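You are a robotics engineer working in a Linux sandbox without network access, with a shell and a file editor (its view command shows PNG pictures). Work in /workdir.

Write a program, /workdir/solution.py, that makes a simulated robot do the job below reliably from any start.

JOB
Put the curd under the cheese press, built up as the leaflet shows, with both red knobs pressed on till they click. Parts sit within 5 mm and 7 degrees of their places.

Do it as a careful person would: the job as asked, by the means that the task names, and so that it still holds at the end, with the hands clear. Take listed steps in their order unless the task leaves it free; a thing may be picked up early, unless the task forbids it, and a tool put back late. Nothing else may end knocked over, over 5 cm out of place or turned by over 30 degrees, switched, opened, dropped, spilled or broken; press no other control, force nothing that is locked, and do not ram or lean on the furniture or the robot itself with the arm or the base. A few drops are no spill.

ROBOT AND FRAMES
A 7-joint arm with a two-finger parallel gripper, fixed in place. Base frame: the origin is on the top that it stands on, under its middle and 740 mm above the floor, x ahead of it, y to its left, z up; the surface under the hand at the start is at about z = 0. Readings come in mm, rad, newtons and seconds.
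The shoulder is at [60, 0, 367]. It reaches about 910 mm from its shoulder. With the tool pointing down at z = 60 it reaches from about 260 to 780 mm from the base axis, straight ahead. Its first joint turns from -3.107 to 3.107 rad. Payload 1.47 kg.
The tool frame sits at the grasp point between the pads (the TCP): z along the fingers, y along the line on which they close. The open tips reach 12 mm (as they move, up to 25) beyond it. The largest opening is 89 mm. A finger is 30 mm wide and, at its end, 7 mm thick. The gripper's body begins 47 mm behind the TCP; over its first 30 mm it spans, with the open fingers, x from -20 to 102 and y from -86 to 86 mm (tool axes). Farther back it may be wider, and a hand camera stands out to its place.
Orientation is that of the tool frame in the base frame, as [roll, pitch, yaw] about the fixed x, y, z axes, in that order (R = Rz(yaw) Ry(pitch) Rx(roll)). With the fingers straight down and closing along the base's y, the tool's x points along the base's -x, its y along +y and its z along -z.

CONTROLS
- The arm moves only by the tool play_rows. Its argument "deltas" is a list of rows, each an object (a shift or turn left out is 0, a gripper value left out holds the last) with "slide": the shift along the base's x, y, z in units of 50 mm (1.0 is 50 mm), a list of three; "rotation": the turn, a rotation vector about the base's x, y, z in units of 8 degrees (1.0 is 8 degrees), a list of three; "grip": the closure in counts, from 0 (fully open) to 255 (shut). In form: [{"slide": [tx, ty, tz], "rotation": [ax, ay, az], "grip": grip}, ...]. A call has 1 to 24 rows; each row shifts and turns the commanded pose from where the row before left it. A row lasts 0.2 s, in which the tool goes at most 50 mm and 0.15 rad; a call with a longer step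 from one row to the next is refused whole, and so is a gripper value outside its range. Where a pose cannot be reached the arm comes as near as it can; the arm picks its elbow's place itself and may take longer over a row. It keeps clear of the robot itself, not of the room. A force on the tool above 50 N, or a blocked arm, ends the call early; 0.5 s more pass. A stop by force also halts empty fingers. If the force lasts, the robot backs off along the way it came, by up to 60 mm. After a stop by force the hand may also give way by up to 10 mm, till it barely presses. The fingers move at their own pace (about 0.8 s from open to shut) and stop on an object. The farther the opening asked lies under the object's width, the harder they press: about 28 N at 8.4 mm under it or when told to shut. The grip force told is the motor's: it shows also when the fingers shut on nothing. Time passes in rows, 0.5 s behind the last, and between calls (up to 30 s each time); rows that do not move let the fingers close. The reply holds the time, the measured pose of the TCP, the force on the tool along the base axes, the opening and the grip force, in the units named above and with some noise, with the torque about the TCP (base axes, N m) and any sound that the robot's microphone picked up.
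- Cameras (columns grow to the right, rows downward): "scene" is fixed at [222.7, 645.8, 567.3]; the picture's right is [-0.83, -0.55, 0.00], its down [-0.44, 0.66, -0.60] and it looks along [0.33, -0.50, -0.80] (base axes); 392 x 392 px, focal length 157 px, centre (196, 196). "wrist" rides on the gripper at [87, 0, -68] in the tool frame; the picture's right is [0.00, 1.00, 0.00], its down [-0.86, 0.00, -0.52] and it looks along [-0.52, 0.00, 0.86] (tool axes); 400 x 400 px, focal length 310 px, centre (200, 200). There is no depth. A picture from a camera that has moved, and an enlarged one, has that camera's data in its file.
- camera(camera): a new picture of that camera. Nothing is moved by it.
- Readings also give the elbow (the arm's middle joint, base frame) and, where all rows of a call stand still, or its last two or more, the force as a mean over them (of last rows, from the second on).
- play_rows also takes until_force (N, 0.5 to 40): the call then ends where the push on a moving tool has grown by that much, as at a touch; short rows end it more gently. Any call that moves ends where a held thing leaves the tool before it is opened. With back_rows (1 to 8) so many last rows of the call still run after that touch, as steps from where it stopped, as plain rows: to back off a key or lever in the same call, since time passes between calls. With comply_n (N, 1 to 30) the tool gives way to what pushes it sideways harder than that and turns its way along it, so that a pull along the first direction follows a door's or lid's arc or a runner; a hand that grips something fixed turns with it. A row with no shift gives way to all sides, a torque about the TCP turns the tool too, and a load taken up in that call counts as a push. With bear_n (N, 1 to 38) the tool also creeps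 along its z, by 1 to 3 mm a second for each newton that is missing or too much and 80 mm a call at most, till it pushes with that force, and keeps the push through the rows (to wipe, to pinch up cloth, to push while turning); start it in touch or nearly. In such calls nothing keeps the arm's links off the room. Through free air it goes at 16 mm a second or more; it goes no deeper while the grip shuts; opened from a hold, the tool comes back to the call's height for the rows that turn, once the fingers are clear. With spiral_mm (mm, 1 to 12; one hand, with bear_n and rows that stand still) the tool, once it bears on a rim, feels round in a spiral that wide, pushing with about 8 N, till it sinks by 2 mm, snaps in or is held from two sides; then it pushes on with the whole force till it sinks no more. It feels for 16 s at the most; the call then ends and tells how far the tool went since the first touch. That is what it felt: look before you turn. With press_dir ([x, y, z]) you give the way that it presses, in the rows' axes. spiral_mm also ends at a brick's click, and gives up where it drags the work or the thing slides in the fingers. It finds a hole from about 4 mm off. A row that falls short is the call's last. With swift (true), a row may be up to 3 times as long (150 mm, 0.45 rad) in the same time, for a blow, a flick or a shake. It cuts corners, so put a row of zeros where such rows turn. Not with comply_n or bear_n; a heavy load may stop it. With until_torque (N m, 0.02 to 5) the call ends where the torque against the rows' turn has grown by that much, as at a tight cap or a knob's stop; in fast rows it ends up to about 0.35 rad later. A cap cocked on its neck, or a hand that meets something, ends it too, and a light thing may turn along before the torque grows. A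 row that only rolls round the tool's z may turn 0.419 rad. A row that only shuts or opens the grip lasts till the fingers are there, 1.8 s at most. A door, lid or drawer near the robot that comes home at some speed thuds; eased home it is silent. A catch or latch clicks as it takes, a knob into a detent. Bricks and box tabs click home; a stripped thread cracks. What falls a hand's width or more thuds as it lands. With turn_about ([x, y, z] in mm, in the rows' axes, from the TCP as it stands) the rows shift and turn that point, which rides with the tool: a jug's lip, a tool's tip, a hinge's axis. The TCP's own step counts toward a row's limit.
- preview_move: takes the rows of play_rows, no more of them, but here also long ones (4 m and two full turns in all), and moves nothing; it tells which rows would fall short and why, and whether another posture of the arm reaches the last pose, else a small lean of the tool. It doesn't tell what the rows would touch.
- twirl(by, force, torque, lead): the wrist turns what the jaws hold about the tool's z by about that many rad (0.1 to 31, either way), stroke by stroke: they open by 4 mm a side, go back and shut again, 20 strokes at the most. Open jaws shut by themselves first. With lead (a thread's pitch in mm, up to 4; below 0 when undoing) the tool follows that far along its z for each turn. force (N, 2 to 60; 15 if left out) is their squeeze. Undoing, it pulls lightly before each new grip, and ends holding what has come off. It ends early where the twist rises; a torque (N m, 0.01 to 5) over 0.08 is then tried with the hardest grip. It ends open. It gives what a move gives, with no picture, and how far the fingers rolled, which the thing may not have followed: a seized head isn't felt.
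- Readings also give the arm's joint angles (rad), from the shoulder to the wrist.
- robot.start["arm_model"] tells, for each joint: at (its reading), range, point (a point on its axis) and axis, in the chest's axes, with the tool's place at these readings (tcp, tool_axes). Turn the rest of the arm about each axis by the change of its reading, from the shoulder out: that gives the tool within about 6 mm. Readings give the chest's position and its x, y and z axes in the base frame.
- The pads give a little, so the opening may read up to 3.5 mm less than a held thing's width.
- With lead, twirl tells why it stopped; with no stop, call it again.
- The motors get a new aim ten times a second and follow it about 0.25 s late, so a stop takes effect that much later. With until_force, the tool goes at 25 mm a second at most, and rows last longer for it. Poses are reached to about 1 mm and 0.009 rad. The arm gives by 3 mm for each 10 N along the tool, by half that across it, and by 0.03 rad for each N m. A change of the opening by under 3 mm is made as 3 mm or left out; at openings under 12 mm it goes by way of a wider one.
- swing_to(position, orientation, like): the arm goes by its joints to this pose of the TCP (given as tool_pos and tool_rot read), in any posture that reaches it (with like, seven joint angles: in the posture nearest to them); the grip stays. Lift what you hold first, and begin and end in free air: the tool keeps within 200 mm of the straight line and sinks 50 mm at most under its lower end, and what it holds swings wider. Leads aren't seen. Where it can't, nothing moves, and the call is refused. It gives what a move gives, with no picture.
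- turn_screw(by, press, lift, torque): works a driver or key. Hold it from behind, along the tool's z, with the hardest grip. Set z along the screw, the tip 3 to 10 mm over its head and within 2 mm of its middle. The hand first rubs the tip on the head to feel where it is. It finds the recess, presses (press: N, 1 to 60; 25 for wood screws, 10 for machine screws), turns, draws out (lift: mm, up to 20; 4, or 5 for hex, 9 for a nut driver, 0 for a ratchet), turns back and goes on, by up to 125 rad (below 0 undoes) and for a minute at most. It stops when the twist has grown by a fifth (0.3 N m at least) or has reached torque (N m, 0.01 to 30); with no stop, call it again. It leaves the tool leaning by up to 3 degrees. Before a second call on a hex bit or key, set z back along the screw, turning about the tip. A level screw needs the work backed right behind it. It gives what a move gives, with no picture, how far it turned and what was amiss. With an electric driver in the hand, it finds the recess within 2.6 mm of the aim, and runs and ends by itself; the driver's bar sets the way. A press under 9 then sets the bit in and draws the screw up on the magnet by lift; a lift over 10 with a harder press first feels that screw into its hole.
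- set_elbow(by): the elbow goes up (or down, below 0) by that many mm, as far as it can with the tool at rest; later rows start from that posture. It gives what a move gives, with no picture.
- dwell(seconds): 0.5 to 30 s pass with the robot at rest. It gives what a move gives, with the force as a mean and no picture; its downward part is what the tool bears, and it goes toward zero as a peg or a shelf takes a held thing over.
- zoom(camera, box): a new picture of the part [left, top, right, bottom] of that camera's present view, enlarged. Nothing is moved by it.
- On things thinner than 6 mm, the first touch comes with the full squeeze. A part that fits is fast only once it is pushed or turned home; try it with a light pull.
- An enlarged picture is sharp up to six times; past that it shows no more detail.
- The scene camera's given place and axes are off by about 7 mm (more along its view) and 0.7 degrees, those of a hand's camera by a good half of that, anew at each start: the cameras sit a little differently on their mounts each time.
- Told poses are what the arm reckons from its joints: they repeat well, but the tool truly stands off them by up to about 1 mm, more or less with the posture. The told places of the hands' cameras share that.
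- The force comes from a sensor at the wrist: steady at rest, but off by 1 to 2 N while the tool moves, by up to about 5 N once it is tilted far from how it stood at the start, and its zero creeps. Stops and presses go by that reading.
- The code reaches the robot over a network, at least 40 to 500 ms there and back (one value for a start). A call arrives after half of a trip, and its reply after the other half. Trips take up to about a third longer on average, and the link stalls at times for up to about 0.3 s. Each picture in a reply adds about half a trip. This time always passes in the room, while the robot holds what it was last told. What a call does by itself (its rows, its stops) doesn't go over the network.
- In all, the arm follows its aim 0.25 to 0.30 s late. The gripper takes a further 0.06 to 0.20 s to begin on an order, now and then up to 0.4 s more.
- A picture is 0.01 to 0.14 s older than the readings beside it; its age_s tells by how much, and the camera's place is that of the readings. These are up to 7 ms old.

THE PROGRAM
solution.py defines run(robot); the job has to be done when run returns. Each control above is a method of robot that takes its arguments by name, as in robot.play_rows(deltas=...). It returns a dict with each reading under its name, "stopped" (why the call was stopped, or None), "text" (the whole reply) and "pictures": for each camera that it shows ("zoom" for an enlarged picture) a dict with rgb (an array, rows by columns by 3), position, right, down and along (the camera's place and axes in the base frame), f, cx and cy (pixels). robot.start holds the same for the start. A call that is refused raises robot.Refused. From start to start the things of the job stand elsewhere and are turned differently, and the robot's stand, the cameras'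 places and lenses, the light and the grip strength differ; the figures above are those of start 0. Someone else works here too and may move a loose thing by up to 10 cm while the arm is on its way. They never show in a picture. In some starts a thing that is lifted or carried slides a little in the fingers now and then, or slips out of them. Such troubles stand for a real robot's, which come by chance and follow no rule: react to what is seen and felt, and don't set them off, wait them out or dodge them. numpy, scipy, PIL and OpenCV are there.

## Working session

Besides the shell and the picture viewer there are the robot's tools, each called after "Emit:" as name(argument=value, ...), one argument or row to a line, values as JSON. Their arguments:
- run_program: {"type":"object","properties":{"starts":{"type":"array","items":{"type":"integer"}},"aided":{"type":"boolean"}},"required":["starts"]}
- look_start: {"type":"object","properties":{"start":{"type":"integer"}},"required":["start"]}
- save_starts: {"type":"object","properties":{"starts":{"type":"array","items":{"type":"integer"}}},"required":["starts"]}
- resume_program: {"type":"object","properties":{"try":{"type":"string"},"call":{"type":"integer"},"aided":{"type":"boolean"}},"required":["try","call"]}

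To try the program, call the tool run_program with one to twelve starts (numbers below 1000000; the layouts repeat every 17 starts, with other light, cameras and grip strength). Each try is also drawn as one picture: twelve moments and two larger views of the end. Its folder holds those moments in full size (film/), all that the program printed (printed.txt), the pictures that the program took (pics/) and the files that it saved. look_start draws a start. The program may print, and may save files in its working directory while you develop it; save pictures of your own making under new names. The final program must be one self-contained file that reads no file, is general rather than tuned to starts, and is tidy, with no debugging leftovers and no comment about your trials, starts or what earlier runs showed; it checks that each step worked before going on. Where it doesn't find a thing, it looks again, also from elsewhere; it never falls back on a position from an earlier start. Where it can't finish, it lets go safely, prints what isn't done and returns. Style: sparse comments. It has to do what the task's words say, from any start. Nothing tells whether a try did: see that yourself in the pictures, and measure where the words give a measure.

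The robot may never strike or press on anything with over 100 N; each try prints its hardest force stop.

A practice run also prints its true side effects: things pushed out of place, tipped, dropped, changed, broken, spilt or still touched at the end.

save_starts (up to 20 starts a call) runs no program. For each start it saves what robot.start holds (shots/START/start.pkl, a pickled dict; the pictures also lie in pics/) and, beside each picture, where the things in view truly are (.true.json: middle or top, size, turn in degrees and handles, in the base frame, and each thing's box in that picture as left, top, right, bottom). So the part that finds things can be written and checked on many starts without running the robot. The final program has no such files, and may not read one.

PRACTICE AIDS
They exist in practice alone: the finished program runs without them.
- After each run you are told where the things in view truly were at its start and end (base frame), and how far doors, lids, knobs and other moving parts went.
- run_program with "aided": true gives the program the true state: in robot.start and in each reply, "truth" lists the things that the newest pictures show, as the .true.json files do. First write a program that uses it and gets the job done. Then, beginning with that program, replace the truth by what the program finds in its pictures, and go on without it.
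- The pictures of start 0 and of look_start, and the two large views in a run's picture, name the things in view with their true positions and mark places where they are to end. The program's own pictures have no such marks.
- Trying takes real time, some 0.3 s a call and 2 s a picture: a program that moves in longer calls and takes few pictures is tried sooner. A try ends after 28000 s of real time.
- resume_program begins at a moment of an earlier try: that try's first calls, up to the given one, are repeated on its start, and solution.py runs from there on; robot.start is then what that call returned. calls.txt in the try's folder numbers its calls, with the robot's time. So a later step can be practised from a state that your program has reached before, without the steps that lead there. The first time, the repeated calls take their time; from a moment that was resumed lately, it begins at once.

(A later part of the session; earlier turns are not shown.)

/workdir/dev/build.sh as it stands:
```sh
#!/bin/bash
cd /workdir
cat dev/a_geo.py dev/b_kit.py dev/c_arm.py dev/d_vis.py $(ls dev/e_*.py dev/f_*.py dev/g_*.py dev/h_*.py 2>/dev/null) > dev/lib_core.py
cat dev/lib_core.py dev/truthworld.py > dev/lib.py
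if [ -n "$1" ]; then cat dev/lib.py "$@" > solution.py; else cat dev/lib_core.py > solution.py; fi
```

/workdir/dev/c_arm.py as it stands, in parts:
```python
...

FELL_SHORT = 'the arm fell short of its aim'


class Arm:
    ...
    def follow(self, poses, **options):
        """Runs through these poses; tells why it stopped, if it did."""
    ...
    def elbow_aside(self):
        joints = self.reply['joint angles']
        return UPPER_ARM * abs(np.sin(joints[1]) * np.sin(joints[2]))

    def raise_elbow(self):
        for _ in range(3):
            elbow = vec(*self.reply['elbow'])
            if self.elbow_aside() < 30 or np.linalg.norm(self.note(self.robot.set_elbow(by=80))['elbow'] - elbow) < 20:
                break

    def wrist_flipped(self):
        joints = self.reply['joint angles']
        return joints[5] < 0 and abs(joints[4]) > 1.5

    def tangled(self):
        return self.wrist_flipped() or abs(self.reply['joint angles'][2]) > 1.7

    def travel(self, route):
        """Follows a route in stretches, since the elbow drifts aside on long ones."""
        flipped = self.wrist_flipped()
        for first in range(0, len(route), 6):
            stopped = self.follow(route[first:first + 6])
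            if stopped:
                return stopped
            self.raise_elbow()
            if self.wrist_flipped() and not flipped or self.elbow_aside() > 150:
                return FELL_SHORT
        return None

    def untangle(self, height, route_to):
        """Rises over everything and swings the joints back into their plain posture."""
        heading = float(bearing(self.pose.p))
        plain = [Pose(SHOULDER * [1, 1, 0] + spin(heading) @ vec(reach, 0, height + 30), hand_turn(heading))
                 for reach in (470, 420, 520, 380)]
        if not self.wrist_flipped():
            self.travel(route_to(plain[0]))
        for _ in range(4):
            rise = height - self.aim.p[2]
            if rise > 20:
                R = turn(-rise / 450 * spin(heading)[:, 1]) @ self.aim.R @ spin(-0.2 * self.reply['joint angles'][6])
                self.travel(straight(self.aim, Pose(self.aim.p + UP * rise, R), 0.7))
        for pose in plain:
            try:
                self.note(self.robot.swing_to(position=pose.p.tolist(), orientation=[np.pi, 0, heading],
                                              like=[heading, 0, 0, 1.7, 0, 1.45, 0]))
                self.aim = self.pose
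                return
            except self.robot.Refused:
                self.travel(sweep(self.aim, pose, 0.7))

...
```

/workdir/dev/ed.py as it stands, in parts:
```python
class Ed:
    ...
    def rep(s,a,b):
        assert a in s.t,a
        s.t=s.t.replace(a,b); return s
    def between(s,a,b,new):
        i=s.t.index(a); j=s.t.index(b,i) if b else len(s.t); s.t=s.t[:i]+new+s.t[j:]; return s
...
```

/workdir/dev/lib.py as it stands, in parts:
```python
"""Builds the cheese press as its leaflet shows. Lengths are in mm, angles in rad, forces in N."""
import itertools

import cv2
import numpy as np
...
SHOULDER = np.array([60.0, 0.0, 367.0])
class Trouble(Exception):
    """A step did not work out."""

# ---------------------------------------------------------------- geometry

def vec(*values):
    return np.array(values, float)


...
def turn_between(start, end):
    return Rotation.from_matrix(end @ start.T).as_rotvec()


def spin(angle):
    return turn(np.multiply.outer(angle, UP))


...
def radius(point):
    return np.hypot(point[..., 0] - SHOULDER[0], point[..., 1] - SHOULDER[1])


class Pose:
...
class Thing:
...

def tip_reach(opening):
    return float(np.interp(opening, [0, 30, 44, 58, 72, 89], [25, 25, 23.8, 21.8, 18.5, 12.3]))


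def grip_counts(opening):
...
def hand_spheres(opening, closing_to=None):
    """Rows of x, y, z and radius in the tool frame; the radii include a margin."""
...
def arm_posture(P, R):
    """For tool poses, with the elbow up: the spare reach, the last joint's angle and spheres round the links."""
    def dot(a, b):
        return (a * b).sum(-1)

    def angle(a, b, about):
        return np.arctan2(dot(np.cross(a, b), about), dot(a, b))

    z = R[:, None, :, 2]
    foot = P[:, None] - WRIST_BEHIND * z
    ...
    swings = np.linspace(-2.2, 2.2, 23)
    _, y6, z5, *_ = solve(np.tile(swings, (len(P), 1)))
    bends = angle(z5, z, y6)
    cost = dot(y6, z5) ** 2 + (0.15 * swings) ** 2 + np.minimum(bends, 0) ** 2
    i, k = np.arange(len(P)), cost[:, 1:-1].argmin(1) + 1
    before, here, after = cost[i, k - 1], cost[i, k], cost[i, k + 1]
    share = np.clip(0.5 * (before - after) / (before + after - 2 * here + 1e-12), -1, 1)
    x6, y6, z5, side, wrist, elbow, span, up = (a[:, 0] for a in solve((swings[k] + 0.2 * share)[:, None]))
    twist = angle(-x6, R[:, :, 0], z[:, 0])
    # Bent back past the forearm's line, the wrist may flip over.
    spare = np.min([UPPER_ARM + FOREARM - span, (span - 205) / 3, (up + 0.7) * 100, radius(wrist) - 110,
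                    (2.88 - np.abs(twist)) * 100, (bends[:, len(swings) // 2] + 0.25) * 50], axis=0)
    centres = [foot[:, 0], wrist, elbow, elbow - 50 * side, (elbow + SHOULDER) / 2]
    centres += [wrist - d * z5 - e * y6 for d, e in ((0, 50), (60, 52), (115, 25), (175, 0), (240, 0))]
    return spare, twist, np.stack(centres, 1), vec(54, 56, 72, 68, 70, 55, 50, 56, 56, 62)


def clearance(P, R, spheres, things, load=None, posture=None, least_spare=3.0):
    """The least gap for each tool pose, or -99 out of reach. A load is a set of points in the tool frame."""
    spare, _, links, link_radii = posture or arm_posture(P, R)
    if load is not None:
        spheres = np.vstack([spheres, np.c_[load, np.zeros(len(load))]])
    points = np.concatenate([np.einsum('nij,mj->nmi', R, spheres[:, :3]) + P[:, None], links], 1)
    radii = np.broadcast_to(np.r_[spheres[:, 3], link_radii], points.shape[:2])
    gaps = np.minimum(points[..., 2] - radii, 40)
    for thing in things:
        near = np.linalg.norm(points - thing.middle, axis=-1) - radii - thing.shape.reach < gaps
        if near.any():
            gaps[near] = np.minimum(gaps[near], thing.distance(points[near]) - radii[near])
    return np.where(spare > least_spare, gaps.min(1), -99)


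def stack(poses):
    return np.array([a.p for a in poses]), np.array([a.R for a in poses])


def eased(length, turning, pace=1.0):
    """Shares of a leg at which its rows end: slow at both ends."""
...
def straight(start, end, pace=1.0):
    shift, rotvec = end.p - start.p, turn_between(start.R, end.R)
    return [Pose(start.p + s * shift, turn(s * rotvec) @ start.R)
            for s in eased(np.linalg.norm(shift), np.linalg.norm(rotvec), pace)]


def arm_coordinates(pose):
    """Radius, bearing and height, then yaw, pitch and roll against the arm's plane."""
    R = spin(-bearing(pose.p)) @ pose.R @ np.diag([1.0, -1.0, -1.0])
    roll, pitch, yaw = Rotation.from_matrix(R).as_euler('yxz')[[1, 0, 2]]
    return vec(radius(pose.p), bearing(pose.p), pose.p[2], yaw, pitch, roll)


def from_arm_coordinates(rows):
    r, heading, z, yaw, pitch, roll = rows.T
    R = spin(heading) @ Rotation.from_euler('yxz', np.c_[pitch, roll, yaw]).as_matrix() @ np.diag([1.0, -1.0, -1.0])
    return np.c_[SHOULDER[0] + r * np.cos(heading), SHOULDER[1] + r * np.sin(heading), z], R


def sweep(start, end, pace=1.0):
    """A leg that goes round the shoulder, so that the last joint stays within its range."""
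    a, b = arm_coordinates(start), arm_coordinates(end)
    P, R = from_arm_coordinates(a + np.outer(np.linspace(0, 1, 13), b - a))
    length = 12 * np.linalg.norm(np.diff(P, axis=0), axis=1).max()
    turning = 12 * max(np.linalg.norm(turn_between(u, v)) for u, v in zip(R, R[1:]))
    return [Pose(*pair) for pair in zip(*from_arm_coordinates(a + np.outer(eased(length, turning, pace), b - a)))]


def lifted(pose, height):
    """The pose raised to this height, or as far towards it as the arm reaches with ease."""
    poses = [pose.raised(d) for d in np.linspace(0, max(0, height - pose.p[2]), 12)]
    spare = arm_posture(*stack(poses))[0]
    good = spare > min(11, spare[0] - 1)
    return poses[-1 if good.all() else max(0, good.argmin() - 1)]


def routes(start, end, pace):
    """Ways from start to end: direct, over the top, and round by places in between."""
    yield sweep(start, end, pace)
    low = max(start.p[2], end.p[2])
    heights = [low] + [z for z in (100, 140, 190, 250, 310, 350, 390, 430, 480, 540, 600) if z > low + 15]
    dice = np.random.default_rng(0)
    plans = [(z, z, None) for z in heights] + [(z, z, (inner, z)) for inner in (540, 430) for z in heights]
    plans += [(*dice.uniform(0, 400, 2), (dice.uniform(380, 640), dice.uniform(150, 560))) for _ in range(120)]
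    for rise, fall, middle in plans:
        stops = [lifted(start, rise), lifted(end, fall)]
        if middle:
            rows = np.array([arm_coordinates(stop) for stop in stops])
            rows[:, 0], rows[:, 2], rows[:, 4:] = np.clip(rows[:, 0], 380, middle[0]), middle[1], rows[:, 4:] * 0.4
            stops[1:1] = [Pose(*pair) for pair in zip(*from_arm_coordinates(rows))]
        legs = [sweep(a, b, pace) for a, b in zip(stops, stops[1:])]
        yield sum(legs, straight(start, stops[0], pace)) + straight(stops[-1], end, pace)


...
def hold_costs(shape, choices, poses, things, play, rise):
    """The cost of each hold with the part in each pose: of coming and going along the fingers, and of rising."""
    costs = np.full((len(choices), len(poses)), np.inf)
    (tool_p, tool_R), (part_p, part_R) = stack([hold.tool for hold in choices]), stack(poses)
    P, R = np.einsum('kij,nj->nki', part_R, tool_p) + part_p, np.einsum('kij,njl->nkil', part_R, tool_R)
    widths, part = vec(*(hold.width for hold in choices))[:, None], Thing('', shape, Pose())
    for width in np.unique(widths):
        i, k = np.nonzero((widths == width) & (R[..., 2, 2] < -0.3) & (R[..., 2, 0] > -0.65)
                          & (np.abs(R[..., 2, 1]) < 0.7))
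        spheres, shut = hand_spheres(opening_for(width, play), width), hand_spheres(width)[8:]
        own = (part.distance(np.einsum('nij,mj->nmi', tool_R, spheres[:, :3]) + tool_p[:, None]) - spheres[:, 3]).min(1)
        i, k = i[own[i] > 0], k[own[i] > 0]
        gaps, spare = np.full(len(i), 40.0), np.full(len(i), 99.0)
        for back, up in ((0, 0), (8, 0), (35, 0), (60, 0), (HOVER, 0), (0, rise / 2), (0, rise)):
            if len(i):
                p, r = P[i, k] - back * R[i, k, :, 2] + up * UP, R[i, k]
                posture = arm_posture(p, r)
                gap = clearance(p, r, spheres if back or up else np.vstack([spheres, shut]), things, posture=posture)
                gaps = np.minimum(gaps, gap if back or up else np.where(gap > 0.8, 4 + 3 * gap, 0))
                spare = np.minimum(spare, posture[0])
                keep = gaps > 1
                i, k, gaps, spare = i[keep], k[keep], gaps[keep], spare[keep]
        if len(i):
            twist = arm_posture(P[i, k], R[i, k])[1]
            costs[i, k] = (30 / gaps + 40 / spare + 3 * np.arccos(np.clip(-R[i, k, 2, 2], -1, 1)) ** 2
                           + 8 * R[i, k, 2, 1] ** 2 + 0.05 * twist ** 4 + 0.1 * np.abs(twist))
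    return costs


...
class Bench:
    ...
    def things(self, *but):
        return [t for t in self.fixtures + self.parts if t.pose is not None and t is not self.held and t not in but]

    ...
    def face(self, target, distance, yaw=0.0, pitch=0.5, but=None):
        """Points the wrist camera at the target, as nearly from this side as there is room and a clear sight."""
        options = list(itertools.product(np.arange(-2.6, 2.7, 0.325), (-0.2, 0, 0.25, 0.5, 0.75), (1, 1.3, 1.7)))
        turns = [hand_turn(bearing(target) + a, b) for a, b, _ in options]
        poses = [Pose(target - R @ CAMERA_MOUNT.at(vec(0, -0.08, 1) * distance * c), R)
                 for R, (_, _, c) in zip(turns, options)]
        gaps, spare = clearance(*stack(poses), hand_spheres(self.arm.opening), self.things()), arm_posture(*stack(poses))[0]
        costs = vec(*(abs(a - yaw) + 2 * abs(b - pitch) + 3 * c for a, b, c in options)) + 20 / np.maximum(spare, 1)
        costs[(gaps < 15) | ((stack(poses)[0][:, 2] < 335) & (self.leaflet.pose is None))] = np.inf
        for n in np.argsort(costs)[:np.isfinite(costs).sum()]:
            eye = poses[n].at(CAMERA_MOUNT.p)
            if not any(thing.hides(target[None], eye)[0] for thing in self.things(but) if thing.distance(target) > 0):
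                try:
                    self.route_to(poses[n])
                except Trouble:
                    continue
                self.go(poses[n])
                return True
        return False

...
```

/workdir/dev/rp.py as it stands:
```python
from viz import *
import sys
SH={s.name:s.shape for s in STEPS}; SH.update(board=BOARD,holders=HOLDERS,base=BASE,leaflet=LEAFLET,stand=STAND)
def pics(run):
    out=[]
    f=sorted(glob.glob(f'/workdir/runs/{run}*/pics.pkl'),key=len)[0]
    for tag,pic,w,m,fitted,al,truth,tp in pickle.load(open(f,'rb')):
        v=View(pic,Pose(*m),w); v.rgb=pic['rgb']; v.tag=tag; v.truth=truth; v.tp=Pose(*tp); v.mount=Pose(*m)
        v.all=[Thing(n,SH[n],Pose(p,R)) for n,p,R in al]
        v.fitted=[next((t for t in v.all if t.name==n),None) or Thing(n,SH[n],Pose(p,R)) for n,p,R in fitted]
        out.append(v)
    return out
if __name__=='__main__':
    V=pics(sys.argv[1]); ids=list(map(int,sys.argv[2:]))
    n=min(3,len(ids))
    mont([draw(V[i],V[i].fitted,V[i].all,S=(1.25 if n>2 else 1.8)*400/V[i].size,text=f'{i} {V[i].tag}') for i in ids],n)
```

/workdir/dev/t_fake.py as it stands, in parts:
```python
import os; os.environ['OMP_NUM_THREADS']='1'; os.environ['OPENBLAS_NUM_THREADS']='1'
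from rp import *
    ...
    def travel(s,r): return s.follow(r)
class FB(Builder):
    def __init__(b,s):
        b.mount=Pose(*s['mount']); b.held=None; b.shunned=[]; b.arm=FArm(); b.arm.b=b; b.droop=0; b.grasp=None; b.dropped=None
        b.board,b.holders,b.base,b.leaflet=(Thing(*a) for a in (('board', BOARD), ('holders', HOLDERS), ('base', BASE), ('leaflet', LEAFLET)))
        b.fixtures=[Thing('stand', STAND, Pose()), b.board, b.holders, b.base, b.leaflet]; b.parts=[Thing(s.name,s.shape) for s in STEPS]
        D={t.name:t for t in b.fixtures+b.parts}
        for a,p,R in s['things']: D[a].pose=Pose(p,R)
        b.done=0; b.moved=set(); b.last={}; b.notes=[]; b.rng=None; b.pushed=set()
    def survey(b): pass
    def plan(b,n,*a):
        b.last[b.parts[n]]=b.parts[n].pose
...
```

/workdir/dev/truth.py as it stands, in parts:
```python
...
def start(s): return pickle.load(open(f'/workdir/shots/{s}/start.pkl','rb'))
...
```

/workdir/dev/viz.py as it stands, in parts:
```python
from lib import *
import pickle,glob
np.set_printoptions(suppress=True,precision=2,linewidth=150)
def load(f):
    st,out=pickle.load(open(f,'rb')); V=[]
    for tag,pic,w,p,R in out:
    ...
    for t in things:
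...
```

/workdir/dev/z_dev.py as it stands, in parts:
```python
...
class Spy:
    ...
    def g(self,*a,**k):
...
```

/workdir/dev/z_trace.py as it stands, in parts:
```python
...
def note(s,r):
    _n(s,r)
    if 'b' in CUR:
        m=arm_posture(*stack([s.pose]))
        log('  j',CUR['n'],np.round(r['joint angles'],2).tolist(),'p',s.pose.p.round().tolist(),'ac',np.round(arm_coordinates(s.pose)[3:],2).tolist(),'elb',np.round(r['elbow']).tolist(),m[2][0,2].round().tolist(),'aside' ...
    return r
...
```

```bash
cd /workdir/dev && sleep 100; tail -n 3 /tmp/f0.txt /tmp/f1.txt; cat ed.py; grep -n "arm_posture" [a-h]_*.py z_*.py | cut -c1-200
```

```text
==> /tmp/f0.txt <==
    except (Trouble, self.robot.Refused):
                     ^^^^^^^^^^
AttributeError: 'FB' object has no attribute 'robot'

==> /tmp/f1.txt <==
14 1 ok 43s
15 1 ok s12 41s
16 1 ok 33s
class Ed:
    def __init__(s,f): s.f=f; s.t=open(f).read()
    def rep(s,a,b):
        assert a in s.t,a
        s.t=s.t.replace(a,b); return s
    def between(s,a,b,new):
        i=s.t.index(a); j=s.t.index(b,i) if b else len(s.t); s.t=s.t[:i]+new+s.t[j:]; return s
    def __enter__(s): return s
    def __exit__(s,e,*a):
        if e is None: open(s.f,'w').write(s.t)
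c_arm.py:38:def arm_posture(P, R):
c_arm.py:82:    spare, _, links, link_radii = posture or arm_posture(P, R)
c_arm.py:139:    spare = arm_posture(*stack(poses))[0]
c_arm.py:164:    least_spare = min(3, arm_posture(*stack([start, end]))[0].min() - 2)
f_plan.py:112:                posture = arm_posture(p, r)
f_plan.py:119:            twist = arm_posture(P[i, k], R[i, k])[1]
g_bench.py:64:        gaps, spare = clearance(*stack(poses), hand_spheres(self.arm.opening), self.things()), arm_posture(*stack(poses))[0]
z_probe2.py:7:        r=_n(s,rep); m=arm_posture(*stack([s.pose])); D.append((rep['joint angles'],np.linalg.norm(m[2][0,2]-rep['elbow']),rep['elbow'][2]-m[2][0,2,2])); return r
z_trace.py:5:        m=arm_posture(*stack([s.pose]))
```

```bash
cd /workdir/dev && mkdir -p bak && cp [a-h]_*.py bak/ && python - <<'E'
from ed import Ed
with Ed('a_geo.py') as e:
    e.rep("import itertools\n","import itertools\nfrom collections import namedtuple\n")
with Ed('c_arm.py') as e:
    e.rep("\n\n\ndef tip_reach","\nLINK_RADII = vec(54, 56, 72, 68, 70, 55, 50, 56, 56, 62)\nPosture = namedtuple('Posture', 'spare bend twist links')\n\n\ndef tip_reach")
    e.rep('''the spare reach, the last joint's angle and spheres round the links."""''','''the spare reach, the last two joints' angles and points along the links."""''')
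    e.rep("    twist = angle(-x6, R[:, :, 0], z[:, 0])\n","    bend, twist = bends[:, len(swings) // 2], angle(-x6, R[:, :, 0], z[:, 0])\n")
    e.rep("(bends[:, len(swings) // 2] + 0.25) * 50]","(bend + 0.25) * 50]")
    e.rep("    return spare, twist, np.stack(centres, 1), vec(54, 56, 72, 68, 70, 55, 50, 56, 56, 62)","    return Posture(spare, bend, twist, np.stack(centres, 1))")
    e.rep("    spare, _, links, link_radii = posture or arm_posture(P, R)","    posture = posture or arm_posture(P, R)")
    e.rep("+ P[:, None], links], 1)","+ P[:, None], posture.links], 1)")
    e.rep("link_radii]","LINK_RADII]")
    e.rep("np.where(spare > least_spare","np.where(posture.spare > least_spare")
    e.rep("spare = arm_posture(*stack(poses))[0]","spare = arm_posture(*stack(poses)).spare")
    e.between("def from_arm_coordinates","def lifted",'''def from_arm_coordinates(rows):
    r, heading, z, yaw, pitch, roll = np.transpose(rows)
    R = spin(heading) @ Rotation.from_euler('yxz', np.c_[pitch, roll, yaw]).as_matrix() @ np.diag([1.0, -1.0, -1.0])
    P = np.c_[SHOULDER[0] + r * np.cos(heading), SHOULDER[1] + r * np.sin(heading), z]
    return [Pose(*pair) for pair in zip(P, R)]


def sweep(start, end, pace=1.0):
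    """A leg that goes round the shoulder, so that the last joint stays within its range."""
    a, b = arm_coordinates(start), arm_coordinates(end)
    P, R = stack(from_arm_coordinates(np.linspace(a, b, 13)))
    length = 12 * np.linalg.norm(np.diff(P, axis=0), axis=1).max()
    turning = 12 * max(np.linalg.norm(turn_between(u, v)) for u, v in zip(R, R[1:]))
    return from_arm_coordinates(a + np.outer(eased(length, turning, pace), b - a))


''')
    e.between("def routes(","# ------",'''def climb(pose, height, gaps_at):
    """Poses that wind upwards from this one, each step going where the arm has most room."""
    signs = np.array(list(itertools.product((-1, 0, 1), (-1, 0, 1), (0.3, 1), (-1, 0, 1), (-1, 0, 1), [0])))
    poses = [pose]
    while poses[-1].p[2] < height:
        options = from_arm_coordinates(arm_coordinates(poses[-1]) + signs * (10, 10 / radius(pose.p), 18, 0.06, 0.05, 0))
        P, R = stack(options)
        posture = arm_posture(P, R)
        worth = (np.minimum(gaps_at(P, R, posture), 30) + 0.4 * np.minimum(posture.spare, 20)
                 + 12 * np.minimum(posture.bend, 0.7) + 3 * signs[:, 2] - 0.2 * np.abs(signs).sum(1))
        if worth.max() < -50:
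            break
        poses.append(options[worth.argmax()])
    return poses


def plain_routes(start, end, pace):
    """Ways from start to end: direct, over the top, and round by places nearer the middle of the reach."""
    yield sweep(start, end, pace)
    low = max(start.p[2], end.p[2])
    heights = [low] + [z for z in (100, 140, 190, 250, 310, 350, 390, 430, 480, 540, 600) if z > low + 15]
    for inner, height in itertools.product((None, 540, 430), heights):
        stops = [lifted(start, height), lifted(end, height)]
        if inner:
            rows = np.array([arm_coordinates(stop) for stop in stops])
            rows[:, 0], rows[:, 2], rows[:, 4:] = np.clip(rows[:, 0], 380, inner), height, rows[:, 4:] * 0.4
            stops[1:1] = from_arm_coordinates(rows)
        legs = [sweep(a, b, pace) for a, b in zip(stops, stops[1:])]
        yield sum(legs, straight(start, stops[0], pace)) + straight(stops[-1], end, pace)


def routes(start, end, pace, gaps_at):
    yield from plain_routes(start, end, pace)
    for height in (250, 380):
        up, down = climb(start, height, gaps_at), climb(end, height, gaps_at)
        for route in plain_routes(up[-1], down[-1], pace):
            yield up + route + down[-2::-1]


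def find_route(start, end, spheres, things, load=None, pace=1.0):
    """The first route with a good margin and a well bent wrist, else the one that comes nearest to that."""
    def gaps_at(P, R, posture):
        return clearance(P, R, spheres, things, load, posture, min(3, ends.spare.min() - 2))

    ends = arm_posture(*stack([start, end]))
    end_gaps, best, best_gap = gaps_at(*stack([start, end]), ends), None, 3
    for route in routes(start, end, pace, gaps_at):
        P, R = stack([start] + route)
        P, R = np.vstack([P[1:], (P[1:] + P[:-1]) / 2]), np.vstack([R[1:], R[1:]])
        wanted, posture = np.full(len(P), 18.0), arm_posture(P, R)
        for pose, gap in zip((start, end), end_gaps):
            wanted = np.minimum(wanted, gap - 1 + 0.25 * np.hypot(*(P - pose.p)[:, :2].T)
                                + 25 * np.linalg.norm(R - pose.R, axis=(1, 2)))
        gaps = gaps_at(P, R, posture)
        gap = gaps[gaps < wanted].min(initial=18)
        # Where the wrist passes nearly straight, the elbow swings out.
        if posture.bend.min() < min(0.55, ends.bend.min() - 0.08):
            gap = min(gap, 6 + 10 * posture.bend.min())
        if gap >= 18:
            return route
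        if gap > best_gap:
            best, best_gap = route, gap
    if best is None:
        raise Trouble('no free way for the arm')
    return best


''')
with Ed('f_plan.py') as e:
    e.rep("posture[0])","posture.spare)").rep("R[i, k])[1]","R[i, k]).twist")
with Ed('g_bench.py') as e:
    e.rep("""        gaps, spare = clearance(*stack(poses), hand_spheres(self.arm.opening), self.things()), arm_posture(*stack(poses))[0]
""","""        P, R = stack(poses)
        gaps, spare = clearance(P, R, hand_spheres(self.arm.opening), self.things()), arm_posture(P, R).spare
""").rep("stack(poses)[0][:, 2] < 335","P[:, 2] < 335")
with Ed('t_fake.py') as e:
    e.rep("class FB(Builder):\n","class FB(Builder):\n    class robot: Refused=ZeroDivisionError\n")
with Ed('z_trace.py') as e:
    e.rep("m[2][0,2]","m.links[0,2]").rep("m[1].round","m.twist.round")
E
./build.sh dev/z_dev.py
cat > t_rt.py <<'E'
import os; os.environ['OMP_NUM_THREADS']='1'; os.environ['OPENBLAS_NUM_THREADS']='1'
from rp import *
import lib,time
np.set_printoptions(suppress=True,precision=2,linewidth=170)
_r=lib.routes; C=[0]
def rt(*a):
    for C[0],r in enumerate(_r(*a)): ALL.append(r); yield r
lib.routes=rt
N=0;T=0
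for f in sys.argv[1:]:
  for tag,done,a,b,sp,th,load,pace in pickle.load(open(f,'rb')):
    a,b=Pose(*a),Pose(*b); th=[Thing(n,SH[n],Pose(p,R)) for n,p,R in th]; t0=time.time(); ALL=[]; N+=1
    e=arm_posture(*stack([a,b]))
    try: r=find_route(a,b,sp,th,load,pace)
    except Trouble: print(tag,done,'NONE',arm_coordinates(a),arm_coordinates(b),e.spare,clearance(*stack([a,b]),sp,th,load)); continue
    T+=time.time()-t0
    m=arm_posture(*stack(r)); g=clearance(*stack(r),sp,th,load,least_spare=-99)
    k=[x is r for x in ALL].index(True); rr=[a]+r
    st=max(np.linalg.norm(u.p-v.p) for u,v in zip(rr,rr[1:])),max(np.linalg.norm(turn_between(u.R,v.R)) for u,v in zip(rr,rr[1:]))
    assert st[0]<50 and st[1]<0.15 and np.linalg.norm(r[-1].p-b.p)<0.01
    if C[0]>12 or m.bend.min()<0.45: print(tag,done,'L' if load is not None else '-',f'{k}/{C[0]} rows {len(r)} bend {m.bend.min():.2f}',e.bend,f'gap {g.min():.0f}',clearance(*stack([a,b]),sp,th,load).round(),f'{time.time()-t0:.1f}s')
print(N,T)
E
(python t_fake.py 0 15 16 > /tmp/f0.txt 2>&1; python t_rt.py /tmp/routes_0_15.pkl >> /tmp/f0.txt 2>&1 ) & python t_rt.py /tmp/routes_1_0.pkl; wait; cat /tmp/f0.txt
```

```text
(0, 1) 0 L 14/14 rows 53 bend 0.25 [0.25 1.31] gap 19 [19. 25.] 0.4s
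(0, 1) 1 L 1/1 rows 26 bend 0.44 [0.43 0.61] gap 22 [22. 25.] 0.1s
(0, 1) 8 - 17/17 rows 53 bend 0.94 [0.92 1.15] gap 17 [23. 17.] 0.2s
(0, 1) 11 - 17/17 rows 22 bend 1.04 [1.62 1.13] gap 17 [40. 17.] 0.3s
(0, 1) 11 - 34/34 rows 32 bend 1.02 [1.13 1.16] gap 17 [17. 20.] 0.7s
(0, 1) 11 L 39/39 rows 69 bend 0.96 [1.03 1.23] gap 18 [18. 29.] 1.2s
(1, 1) 0 L 5/5 rows 38 bend 0.35 [0.33 0.81] gap 25 [30. 25.] 0.1s
(1, 1) 12 - 1/1 rows 24 bend 0.41 [1.25 0.41] gap 34 [40. 34.] 0.0s
(2, 1) 1 - 0/0 rows 15 bend 0.34 [1.12 0.34] gap 23 [40. 23.] 0.0s
(2, 1) 1 - 14/14 rows 66 bend 0.35 [0.34 1.16] gap 16 [23. 16.] 0.2s
(2, 1) 1 L 18/18 rows 72 bend 0.78 [1.09 0.78] gap 14 [14. 25.] 0.8s
(2, 1) 8 L 2/2 rows 28 bend 0.44 [0.42 1.23] gap 27 [30. 27.] 0.0s
(2, 1) 11 L 1/1 rows 28 bend 0.39 [0.37 1.21] gap 25 [23. 27.] 0.0s
(2, 1) 12 L 1/1 rows 29 bend 0.44 [0.42 1.2 ] gap 25 [30. 27.] 0.0s
(3, 1) 0 - 0/0 rows 9 bend 0.39 [0.62 0.39] gap 40 [40. 40.] 0.0s
(3, 1) 0 L 5/5 rows 32 bend 0.20 [0.17 0.5 ] gap 20 [22. 26.] 0.1s
(3, 1) 1 L 2/2 rows 34 bend 0.38 [0.37 0.49] gap 25 [33. 25.] 0.1s
(4, 1) 0 L 5/5 rows 38 bend 0.30 [0.28 0.77] gap 26 [30. 26.] 0.1s
(4, 1) 7 - 15/15 rows 44 bend 0.93 [0.91 0.99] gap 21 [20. 21.] 0.1s
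(4, 1) 12 - 1/1 rows 27 bend 0.38 [1.26 0.38] gap 25 [40. 25.] 0.0s
(4, 1) 12 - 0/0 rows 9 bend 0.41 [0.38 1.14] gap 22 [25. 22.] 0.0s
(5, 1) 0 L 2/2 rows 22 bend 0.33 [0.31 0.66] gap 20 [30. 26.] 0.0s
(5, 1) 4 - 0/0 rows 9 bend 0.42 [0.96 0.42] gap 25 [40. 25.] 0.0s
(5, 1) 4 L 2/2 rows 31 bend 0.35 [0.85 0.35] gap 16 [16. 30.] 0.0s
(5, 1) 4 - 3/3 rows 28 bend 0.31 [0.46 0.31] gap 21 [40. 21.] 0.0s
(5, 1) 4 - 3/3 rows 28 bend 0.33 [0.31 1.03] gap 22 [16. 22.] 0.0s
(5, 1) 8 - 15/15 rows 57 bend 0.82 [0.96 0.82] gap 22 [21. 22.] 0.2s
(6, 1) 0 L 5/5 rows 43 bend 0.37 [0.35 1.16] gap 25 [26. 25.] 0.1s
(6, 1) 4 - 0/0 rows 9 bend 0.44 [1.18 0.44] gap 25 [40. 25.] 0.0s
(6, 1) 4 L 2/2 rows 27 bend 0.36 [0.88 0.36] gap 17 [16. 32.] 0.0s
(6, 1) 6 - 1/1 rows 17 bend 0.36 [1.28 0.36] gap 25 [33. 25.] 0.0s
(6, 1) 6 L 1/1 rows 32 bend 0.45 [0.44 1.34] gap 16 [16. 32.] 0.0s
(7, 1) 0 L 12/12 rows 37 bend 0.31 [0.31 1.12] gap 26 [31. 26.] 0.3s
(7, 1) 1 - 0/0 rows 28 bend 0.39 [0.48 0.39] gap 31 [40. 31.] 0.0s
(7, 1) 1 L 4/4 rows 64 bend 0.21 [0.18 0.54] gap 23 [29. 25.] 0.2s
(7, 1) 7 - 2/2 rows 28 bend 0.08 [1.   0.08] gap 11 [40. 11.] 0.0s
(7, 1) 7 - 0/0 rows 7 bend 0.11 [0.08 0.71] gap 15 [11. 21.] 0.0s
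(8, 1) 0 L 2/2 rows 28 bend 0.39 [0.38 0.7 ] gap 26 [32. 26.] 0.1s
(8, 1) 12 L 19/19 rows 66 bend 1.21 [1.25 1.56] gap 6 [ 4. 20.] 0.4s
(9, 1) 0 L 2/2 rows 34 bend 0.35 [0.33 0.67] gap 23 [16. 26.] 0.1s
(9, 1) 1 L 2/2 rows 31 bend 0.36 [0.34 0.49] gap 23 [17. 25.] 0.1s
(10, 1) 11 - 1/1 rows 23 bend 0.35 [1.25 0.35] gap 40 [40. 40.] 0.0s
(10, 1) 11 - 0/0 rows 4 bend 0.38 [0.35 0.63] gap 40 [40. 40.] 0.0s
(10, 1) 12 - 0/0 rows 19 bend 0.37 [1.33 0.37] gap 36 [40. 40.] 0.0s
(10, 1) 12 - 0/0 rows 4 bend 0.38 [0.37 0.46] gap 40 [40. 40.] 0.0s
(10, 1) 12 L 1/1 rows 34 bend 0.33 [0.31 1.15] gap 25 [30. 27.] 0.0s
(11, 1) 9 L 2/2 rows 27 bend 0.38 [0.36 1.06] gap 27 [32. 27.] 0.0s
(12, 1) 1 - 0/0 rows 5 bend 0.42 [0.51 0.42] gap 40 [40. 40.] 0.0s
(12, 1) 1 L 2/2 rows 30 bend 0.26 [0.24 0.53] gap 25 [30. 25.] 0.1s
(12, 1) 6 - 1/1 rows 18 bend 0.32 [1.21 0.32] gap 20 [34. 20.] 0.0s
(12, 1) 6 - 0/0 rows 2 bend 0.26 [0.32 0.26] gap 8 [20.  8.] 0.0s
(12, 1) 6 L 4/4 rows 50 bend 0.33 [0.41 0.56] gap 13 [12. 31.] 0.1s
(12, 1) 7 - 2/2 rows 30 bend 0.36 [1.1  0.36] gap 18 [40. 18.] 0.0s
(12, 1) 7 - 0/0 rows 4 bend 0.37 [0.36 0.48] gap 18 [18. 19.] 0.0s
(12, 1) 11 - 0/0 rows 15 bend 0.44 [1.1  0.44] gap 29 [40. 40.] 0.0s
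(12, 1) 11 L 1/1 rows 33 bend 0.38 [0.36 1.16] gap 25 [31. 27.] 0.0s
(13, 1) 0 L 2/2 rows 28 bend 0.37 [0.35 0.8 ] gap 25 [30. 25.] 0.1s
(13, 1) 1 L 2/2 rows 43 bend 0.41 [0.39 0.59] gap 25 [29. 25.] 0.1s
(14, 1) 1 L 2/2 rows 36 bend 0.32 [0.3  0.58] gap 25 [30. 25.] 0.1s
(14, 1) 7 - 17/17 rows 48 bend 0.99 [0.97 1.18] gap 19 [19. 19.] 0.2s
(14, 1) 11 - 18/18 rows 57 bend 0.92 [0.9  1.26] gap 16 [16. 16.] 0.2s
(14, 1) 12 - 1/1 rows 26 bend 0.43 [1.25 0.43] gap 15 [40. 15.] 0.0s
(14, 1) 12 - 3/3 rows 17 bend 0.44 [0.43 0.89] gap 16 [15. 18.] 0.0s
(15, 1) 0 L 5/5 rows 39 bend 0.35 [0.33 0.72] gap 25 [32. 25.] 0.1s
(15, 1) 11 - 1/1 rows 24 bend 0.25 [1.13 0.25] gap 18 [40. 18.] 0.0s
(15, 1) 11 - 0/0 rows 6 bend 0.27 [0.25 0.64] gap 19 [18. 24.] 0.0s
(16, 1) 1 - 0/0 rows 12 bend 0.41 [1.15 0.41] gap 26 [40. 40.] 0.0s
(16, 1) 1 - 0/0 rows 5 bend 0.42 [0.41 0.5 ] gap 40 [40. 40.] 0.0s
(16, 1) 1 L 2/2 rows 27 bend 0.36 [0.34 0.46] gap 25 [30. 25.] 0.1s
(16, 1) 8 L 1/1 rows 21 bend 0.40 [0.38 1.04] gap 25 [30. 27.] 0.0s
(16, 1) 12 - 21/21 rows 45 bend 0.56 [1.31 0.56] gap 19 [40. 23.] 0.3s
(16, 1) 12 - 13/13 rows 44 bend 0.60 [0.56 0.7 ] gap 24 [23. 40.] 0.1s
(16, 1) 12 L 20/20 rows 34 bend 0.47 [0.47 1.49] gap 21 [25. 27.] 0.5s
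656 17.763027667999268
15 0 ok s11 s11 s12 58s
16 0 ok 0:no free way fo 0:no free way fo 0:no free way fo 0:no free way fo 0:no free way fo 77s
(15, 0) 0 L 5/5 rows 39 bend 0.35 [0.32 0.72] gap 25 [30. 25.] 0.1s
(15, 0) 11 - 1/1 rows 24 bend 0.25 [1.13 0.25] gap 18 [40. 18.] 0.0s
(15, 0) 11 - 13/13 rows 49 bend 0.25 [0.25 0.26] gap 19 [18. 21.] 0.1s
(15, 0) 11 L 19/19 rows 109 bend 0.37 [0.37 1.31] gap 14 [14. 23.] 0.4s
(16, 0) 0 NONE [228.06  -1.05  77.98   0.72   0.39  -0.  ] [401.78  -0.09 127.5    0.39   0.39   0.  ] [11.73 62.13] [12.2  25.27]
(16, 0) 0 NONE [228.06  -1.05  77.98   0.72   0.39  -0.  ] [401.78  -0.09 127.5    0.39   0.39   0.  ] [11.73 62.13] [12.2  25.27]
(16, 0) 0 NONE [228.06  -1.05  77.98   0.72   0.39  -0.  ] [401.78  -0.09 127.5    0.39   0.39   0.  ] [11.73 62.13] [12.2  25.27]
(16, 0) 0 NONE [228.06  -1.05  77.98   0.72   0.39  -0.  ] [401.78  -0.09 127.5    0.39   0.39   0.  ] [11.73 62.13] [12.2  25.27]
(16, 0) 0 NONE [228.06  -1.05  77.98   0.72   0.39  -0.  ] [401.78  -0.09 127.5    0.39   0.39   0.  ] [11.73 62.13] [12.2  25.27]
(16, 0) 0 L 31/71 rows 35 bend 0.25 [0.25 0.46] gap 10 [12. 25.] 3.8s
(16, 0) 1 - 0/0 rows 12 bend 0.41 [0.64 0.41] gap 28 [40. 40.] 0.0s
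(16, 0) 1 L 2/2 rows 27 bend 0.24 [0.21 0.46] gap 25 [29. 25.] 0.1s
(16, 0) 12 - 22/22 rows 50 bend 0.56 [1.31 0.56] gap 23 [40. 23.] 0.3s
(16, 0) 12 - 13/13 rows 49 bend 0.59 [0.56 0.6 ] gap 10 [23. 10.] 0.1s
(16, 0) 12 L 21/21 rows 39 bend 0.35 [0.35 1.48] gap 6 [ 6. 27.] 0.5s
90 6.37227463722229
```

```bash
cd /workdir/dev && cat > t_rt2.py <<'E'
from rp import *
np.set_printoptions(suppress=True,precision=2,linewidth=170)
D=[d for d in pickle.load(open('/tmp/routes_0_15.pkl','rb')) if d[0]==(16,0) and d[1]==0 and d[6] is not None]
tag,done,a,b,sp,th,load,pace=D[0]
a,b=Pose(*a),Pose(*b); th=[Thing(n,SH[n],Pose(p,R)) for n,p,R in th]
ga=lambda P,R,m:clearance(P,R,sp,th,load,m)
def why(p): return min((clearance(*stack([p]),sp,[t],load,least_spare=-99)[0].round(1),t.name) for t in th)
for e in (a,b):
    for p in climb(e,380,ga): m=arm_posture(*stack([p])); print(arm_coordinates(p),why(p),m.spare,m.bend)
for i,r in enumerate(routes(a,b,pace,ga)):
    P,R=stack(r); s=arm_posture(P,R).spare; c=clearance(P,R,sp,th,load,least_spare=-999); j=c.argmin()
    if i>36: print(i,len(r),'spare',s.min().round(1),'gap',why(r[j]),j,arm_coordinates(r[j]))
E
python t_rt2.py
```

```text
[228.06  -1.05  77.98   0.72   0.39  -0.  ] (np.float64(12.2), 'stand') [11.73] [0.56]
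[238.06  -1.01  95.98   0.66   0.44  -0.  ] (np.float64(6.2), 'stand') [18.75] [0.71]
[248.06  -1.01 113.98   0.6    0.39  -0.  ] (np.float64(17.8), 'first guide rod') [18.62] [0.74]
[258.06  -1.05 131.98   0.54   0.34  -0.  ] (np.float64(28.4), 'stand') [18.87] [0.77]
[258.06  -1.05 149.98   0.54   0.34  -0.  ] (np.float64(30.8), 'stand') [19.51] [0.84]
[258.06  -1.05 167.98   0.54   0.34  -0.  ] (np.float64(31.5), 'first guide rod') [20.56] [0.91]
[258.06  -1.05 185.98   0.54   0.34  -0.  ] (np.float64(31.5), 'first guide rod') [22.] [0.98]
[258.06  -1.05 203.98   0.54   0.34  -0.  ] (np.float64(31.5), 'first guide rod') [23.81] [1.05]
[258.06  -1.05 221.98   0.54   0.34  -0.  ] (np.float64(31.5), 'first guide rod') [25.98] [1.12]
[258.06  -1.05 239.98   0.54   0.34  -0.  ] (np.float64(31.5), 'first guide rod') [28.47] [1.18]
[258.06  -1.05 257.98   0.54   0.34  -0.  ] (np.float64(31.5), 'first guide rod') [31.26] [1.24]
[258.06  -1.05 275.98   0.54   0.34  -0.  ] (np.float64(31.7), 'first guide rod') [34.33] [1.3]
[258.06  -1.05 293.98   0.54   0.34  -0.  ] (np.float64(34.6), 'first guide rod') [37.65] [1.36]
[258.06  -1.05 311.98   0.54   0.34  -0.  ] (np.float64(35.8), 'first guide rod') [41.2] [1.42]
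[258.06  -1.05 329.98   0.54   0.34  -0.  ] (np.float64(39.2), 'stand') [41.] [1.48]
[258.06  -1.05 347.98   0.54   0.34  -0.  ] (np.float64(36.1), 'stand') [39.91] [1.53]
[258.06  -1.05 365.98   0.54   0.34  -0.  ] (np.float64(34.1), 'stand') [39.19] [1.58]
[258.06  -1.05 383.98   0.54   0.34  -0.  ] (np.float64(33.1), 'stand') [38.83] [1.63]
[401.78  -0.09 127.5    0.39   0.39   0.  ] (np.float64(25.3), 'base') [62.13] [0.99]
[401.78  -0.09 145.5    0.39   0.39   0.  ] (np.float64(40.0), 'base') [64.35] [1.04]
[401.78  -0.09 163.5    0.39   0.39   0.  ] (np.float64(40.0), 'base') [66.61] [1.08]
[401.78  -0.09 181.5    0.39   0.39   0.  ] (np.float64(40.0), 'base') [68.92] [1.13]
[401.78  -0.09 199.5    0.39   0.39   0.  ] (np.float64(40.0), 'base') [71.25] [1.18]
[401.78  -0.09 217.5    0.39   0.39   0.  ] (np.float64(40.0), 'base') [73.62] [1.22]
[401.78  -0.09 235.5    0.39   0.39   0.  ] (np.float64(40.0), 'base') [76.01] [1.27]
[401.78  -0.09 253.5    0.39   0.39   0.  ] (np.float64(40.0), 'base') [78.41] [1.32]
[401.78  -0.09 271.5    0.39   0.39   0.  ] (np.float64(40.0), 'base') [80.83] [1.37]
[401.78  -0.09 289.5    0.39   0.39   0.  ] (np.float64(40.0), 'base') [83.27] [1.42]
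[401.78  -0.09 307.5    0.39   0.39   0.  ] (np.float64(40.0), 'base') [85.71] [1.46]
[401.78  -0.09 325.5    0.39   0.39   0.  ] (np.float64(40.0), 'base') [88.17] [1.51]
[401.78  -0.09 343.5    0.39   0.39   0.  ] (np.float64(40.0), 'base') [90.64] [1.56]
[401.78  -0.09 361.5    0.39   0.39   0.  ] (np.float64(40.0), 'base') [93.12] [1.61]
[401.78  -0.09 379.5    0.39   0.39   0.  ] (np.float64(40.0), 'base') [93.47] [1.66]
[401.78  -0.09 397.5    0.39   0.39   0.  ] (np.float64(40.0), 'base') [93.26] [1.71]
37 54 spare 11.7 gap (np.float64(6.2), 'stand') 1 [238.06  -1.01  95.98   0.66   0.44  -0.  ]
38 58 spare 11.7 gap (np.float64(6.2), 'stand') 1 [238.06  -1.01  95.98   0.66   0.44  -0.  ]
39 61 spare 11.7 gap (np.float64(6.2), 'stand') 1 [238.06  -1.01  95.98   0.66   0.44  -0.  ]
40 47 spare 11.7 gap (np.float64(6.2), 'stand') 1 [238.06  -1.01  95.98   0.66   0.44  -0.  ]
41 55 spare 11.7 gap (np.float64(6.2), 'stand') 1 [238.06  -1.01  95.98   0.66   0.44  -0.  ]
42 57 spare 11.7 gap (np.float64(6.2), 'stand') 1 [238.06  -1.01  95.98   0.66   0.44  -0.  ]
43 59 spare 11.7 gap (np.float64(6.2), 'stand') 1 [238.06  -1.01  95.98   0.66   0.44  -0.  ]
44 62 spare 11.7 gap (np.float64(6.2), 'stand') 1 [238.06  -1.01  95.98   0.66   0.44  -0.  ]
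45 65 spare 11.7 gap (np.float64(6.2), 'stand') 1 [238.06  -1.01  95.98   0.66   0.44  -0.  ]
46 69 spare 11.7 gap (np.float64(6.2), 'stand') 1 [238.06  -1.01  95.98   0.66   0.44  -0.  ]
47 72 spare 11.7 gap (np.float64(6.2), 'stand') 1 [238.06  -1.01  95.98   0.66   0.44  -0.  ]
48 47 spare 11.7 gap (np.float64(6.2), 'stand') 1 [238.06  -1.01  95.98   0.66   0.44  -0.  ]
49 55 spare 11.7 gap (np.float64(6.2), 'stand') 1 [238.06  -1.01  95.98   0.66   0.44  -0.  ]
50 57 spare 11.7 gap (np.float64(6.2), 'stand') 1 [238.06  -1.01  95.98   0.66   0.44  -0.  ]
51 59 spare 11.7 gap (np.float64(6.2), 'stand') 1 [238.06  -1.01  95.98   0.66   0.44  -0.  ]
52 62 spare 11.7 gap (np.float64(6.2), 'stand') 1 [238.06  -1.01  95.98   0.66   0.44  -0.  ]
53 65 spare 11.7 gap (np.float64(6.2), 'stand') 1 [238.06  -1.01  95.98   0.66   0.44  -0.  ]
54 69 spare 11.7 gap (np.float64(6.2), 'stand') 1 [238.06  -1.01  95.98   0.66   0.44  -0.  ]
55 72 spare 11.7 gap (np.float64(6.2), 'stand') 1 [238.06  -1.01  95.98   0.66   0.44  -0.  ]
56 49 spare 11.7 gap (np.float64(6.2), 'stand') 1 [238.06  -1.01  95.98   0.66   0.44  -0.  ]
57 52 spare 11.7 gap (np.float64(6.2), 'stand') 1 [238.06  -1.01  95.98   0.66   0.44  -0.  ]
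58 57 spare 11.7 gap (np.float64(6.2), 'stand') 1 [238.06  -1.01  95.98   0.66   0.44  -0.  ]
59 61 spare 11.7 gap (np.float64(6.2), 'stand') 1 [238.06  -1.01  95.98   0.66   0.44  -0.  ]
60 64 spare 11.7 gap (np.float64(6.2), 'stand') 1 [238.06  -1.01  95.98   0.66   0.44  -0.  ]
61 68 spare 11.7 gap (np.float64(6.2), 'stand') 1 [238.06  -1.01  95.98   0.66   0.44  -0.  ]
62 63 spare 11.7 gap (np.float64(6.2), 'stand') 1 [238.06  -1.01  95.98   0.66   0.44  -0.  ]
63 68 spare 11.7 gap (np.float64(6.2), 'stand') 1 [238.06  -1.01  95.98   0.66   0.44  -0.  ]
64 72 spare 11.7 gap (np.float64(6.2), 'stand') 1 [238.06  -1.01  95.98   0.66   0.44  -0.  ]
65 75 spare 11.7 gap (np.float64(6.2), 'stand') 1 [238.06  -1.01  95.98   0.66   0.44  -0.  ]
66 79 spare 11.7 gap (np.float64(6.2), 'stand') 1 [238.06  -1.01  95.98   0.66   0.44  -0.  ]
67 63 spare 11.7 gap (np.float64(6.2), 'stand') 1 [238.06  -1.01  95.98   0.66   0.44  -0.  ]
68 68 spare 11.7 gap (np.float64(6.2), 'stand') 1 [238.06  -1.01  95.98   0.66   0.44  -0.  ]
69 72 spare 11.7 gap (np.float64(6.2), 'stand') 1 [238.06  -1.01  95.98   0.66   0.44  -0.  ]
70 75 spare 11.7 gap (np.float64(6.2), 'stand') 1 [238.06  -1.01  95.98   0.66   0.44  -0.  ]
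71 79 spare 11.7 gap (np.float64(6.2), 'stand') 1 [238.06  -1.01  95.98   0.66   0.44  -0.  ]
```

```bash
cd /workdir/dev && python - <<'E'
from ed import Ed
with Ed('c_arm.py') as e:
    e.between("        worth = (np.minimum(gaps_at","        poses.append(options",'''        gaps = gaps_at(P, R, posture)
        if gaps.max() < 1:
            break
        worth = (3 * signs[:, 2] - 0.1 * np.abs(signs).sum(1) + 8 * np.minimum(posture.bend, 0.6)
                 - 200 / np.clip(gaps, 0.1, 30) - 30 / np.clip(posture.spare, 1, 20))
''')
    e.rep("""        P, R = stack([start] + route)
        P, R = np.vstack([P[1:], (P[1:] + P[:-1]) / 2]), np.vstack([R[1:], R[1:]])
""","""        P, R = (np.vstack([a[1:], (a[1:] + a[:-1]) / 2]) for a in stack([start] + route))
""")
    e.rep("(-1, 0, 1), (0.3, 1), (-1","(-1, 0, 1), (0.2, 1), (-1")
    e.between("    def tangled","    def untangle",'''    def tangled(self):
        return self.wrist_flipped() or abs(self.reply['joint angles'][2]) > 1.7 or self.elbow_aside() > ELBOW_OUT

    def travel(self, route):
        """Follows a route in stretches, since the elbow drifts aside, most of all with a nearly straight wrist."""
        flipped, aside = self.wrist_flipped(), self.elbow_aside()
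        while route:
            count = 6 if arm_posture(*stack(route[:6])).bend.min() > 0.5 else 3
            stopped, route = self.follow(route[:count]), route[count:]
            if stopped in (None, FELL_SHORT):
                self.raise_elbow()
            if stopped or self.wrist_flipped() and not flipped or self.elbow_aside() > max(ELBOW_OUT, aside):
                return stopped or FELL_SHORT
        return None

''')
    e.rep("FELL_SHORT = 'the arm fell short of its aim'\n","FELL_SHORT = 'the arm fell short of its aim'\nELBOW_OUT = 110.0\n")
E
./build.sh dev/z_dev.py; python t_rt2.py | head -8;  python t_rt.py /tmp/routes_0_15.pkl /tmp/routes_1_0.pkl | awk '{split($5,a,"/"); if (a[2]>30 || $4=="NONE" || NF<3) print}'; grep -h "stopped" ../runs/027_start84/calls.txt | head -3; grep -n "stopped" z_dev.py | head -2 | cut -c1-80
```

```text
[228.06  -1.05  77.98   0.72   0.39  -0.  ] (np.float64(12.2), 'stand') [11.73] [0.56]
[238.06  -1.01  81.58   0.66   0.34  -0.  ] (np.float64(14.2), 'stand') [11.64] [0.54]
[248.06  -1.01  99.58   0.6    0.39  -0.  ] (np.float64(17.8), 'first guide rod') [18.8] [0.69]
[258.06  -1.05 117.58   0.54   0.34  -0.  ] (np.float64(27.5), 'stand') [18.67] [0.72]
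[268.06  -1.05 135.58   0.54   0.34  -0.  ] (np.float64(37.6), 'first guide rod') [22.25] [0.79]
[268.06  -1.05 153.58   0.54   0.34  -0.  ] (np.float64(37.6), 'first guide rod') [22.95] [0.86]
[268.06  -1.05 171.58   0.54   0.34  -0.  ] (np.float64(37.6), 'first guide rod') [24.03] [0.93]
[268.06  -1.05 189.58   0.54   0.34  -0.  ] (np.float64(37.6), 'first guide rod') [25.5] [0.99]
(16, 0) 0 L 31/71 rows 35 bend 0.54 [0.56 0.99] gap 12 [12. 25.] 3.5s
(16, 0) 0 L 31/71 rows 35 bend 0.54 [0.56 0.99] gap 12 [12. 25.] 3.5s
(16, 0) 0 L 31/71 rows 35 bend 0.54 [0.56 0.99] gap 12 [12. 25.] 3.5s
(16, 0) 0 L 31/71 rows 35 bend 0.54 [0.56 0.99] gap 12 [12. 25.] 3.5s
(16, 0) 0 L 31/71 rows 35 bend 0.54 [0.56 0.99] gap 12 [12. 25.] 3.5s
(16, 0) 0 L 31/71 rows 35 bend 0.25 [0.25 0.46] gap 11 [12. 25.] 3.5s
(0, 1) 11 - 34/34 rows 32 bend 1.02 [1.13 1.16] gap 17 [17. 20.] 0.5s
(0, 1) 11 L 48/48 rows 82 bend 1.00 [1.03 1.23] gap 18 [18. 29.] 1.0s
746 36.89077186584473
18:            extra={a[:24]:b for a,b in rep.items() if a not in('stopped','tex
20:            if rep.get('stopped') or extra: log('   #',s.n,name,(rep.get('sto
```

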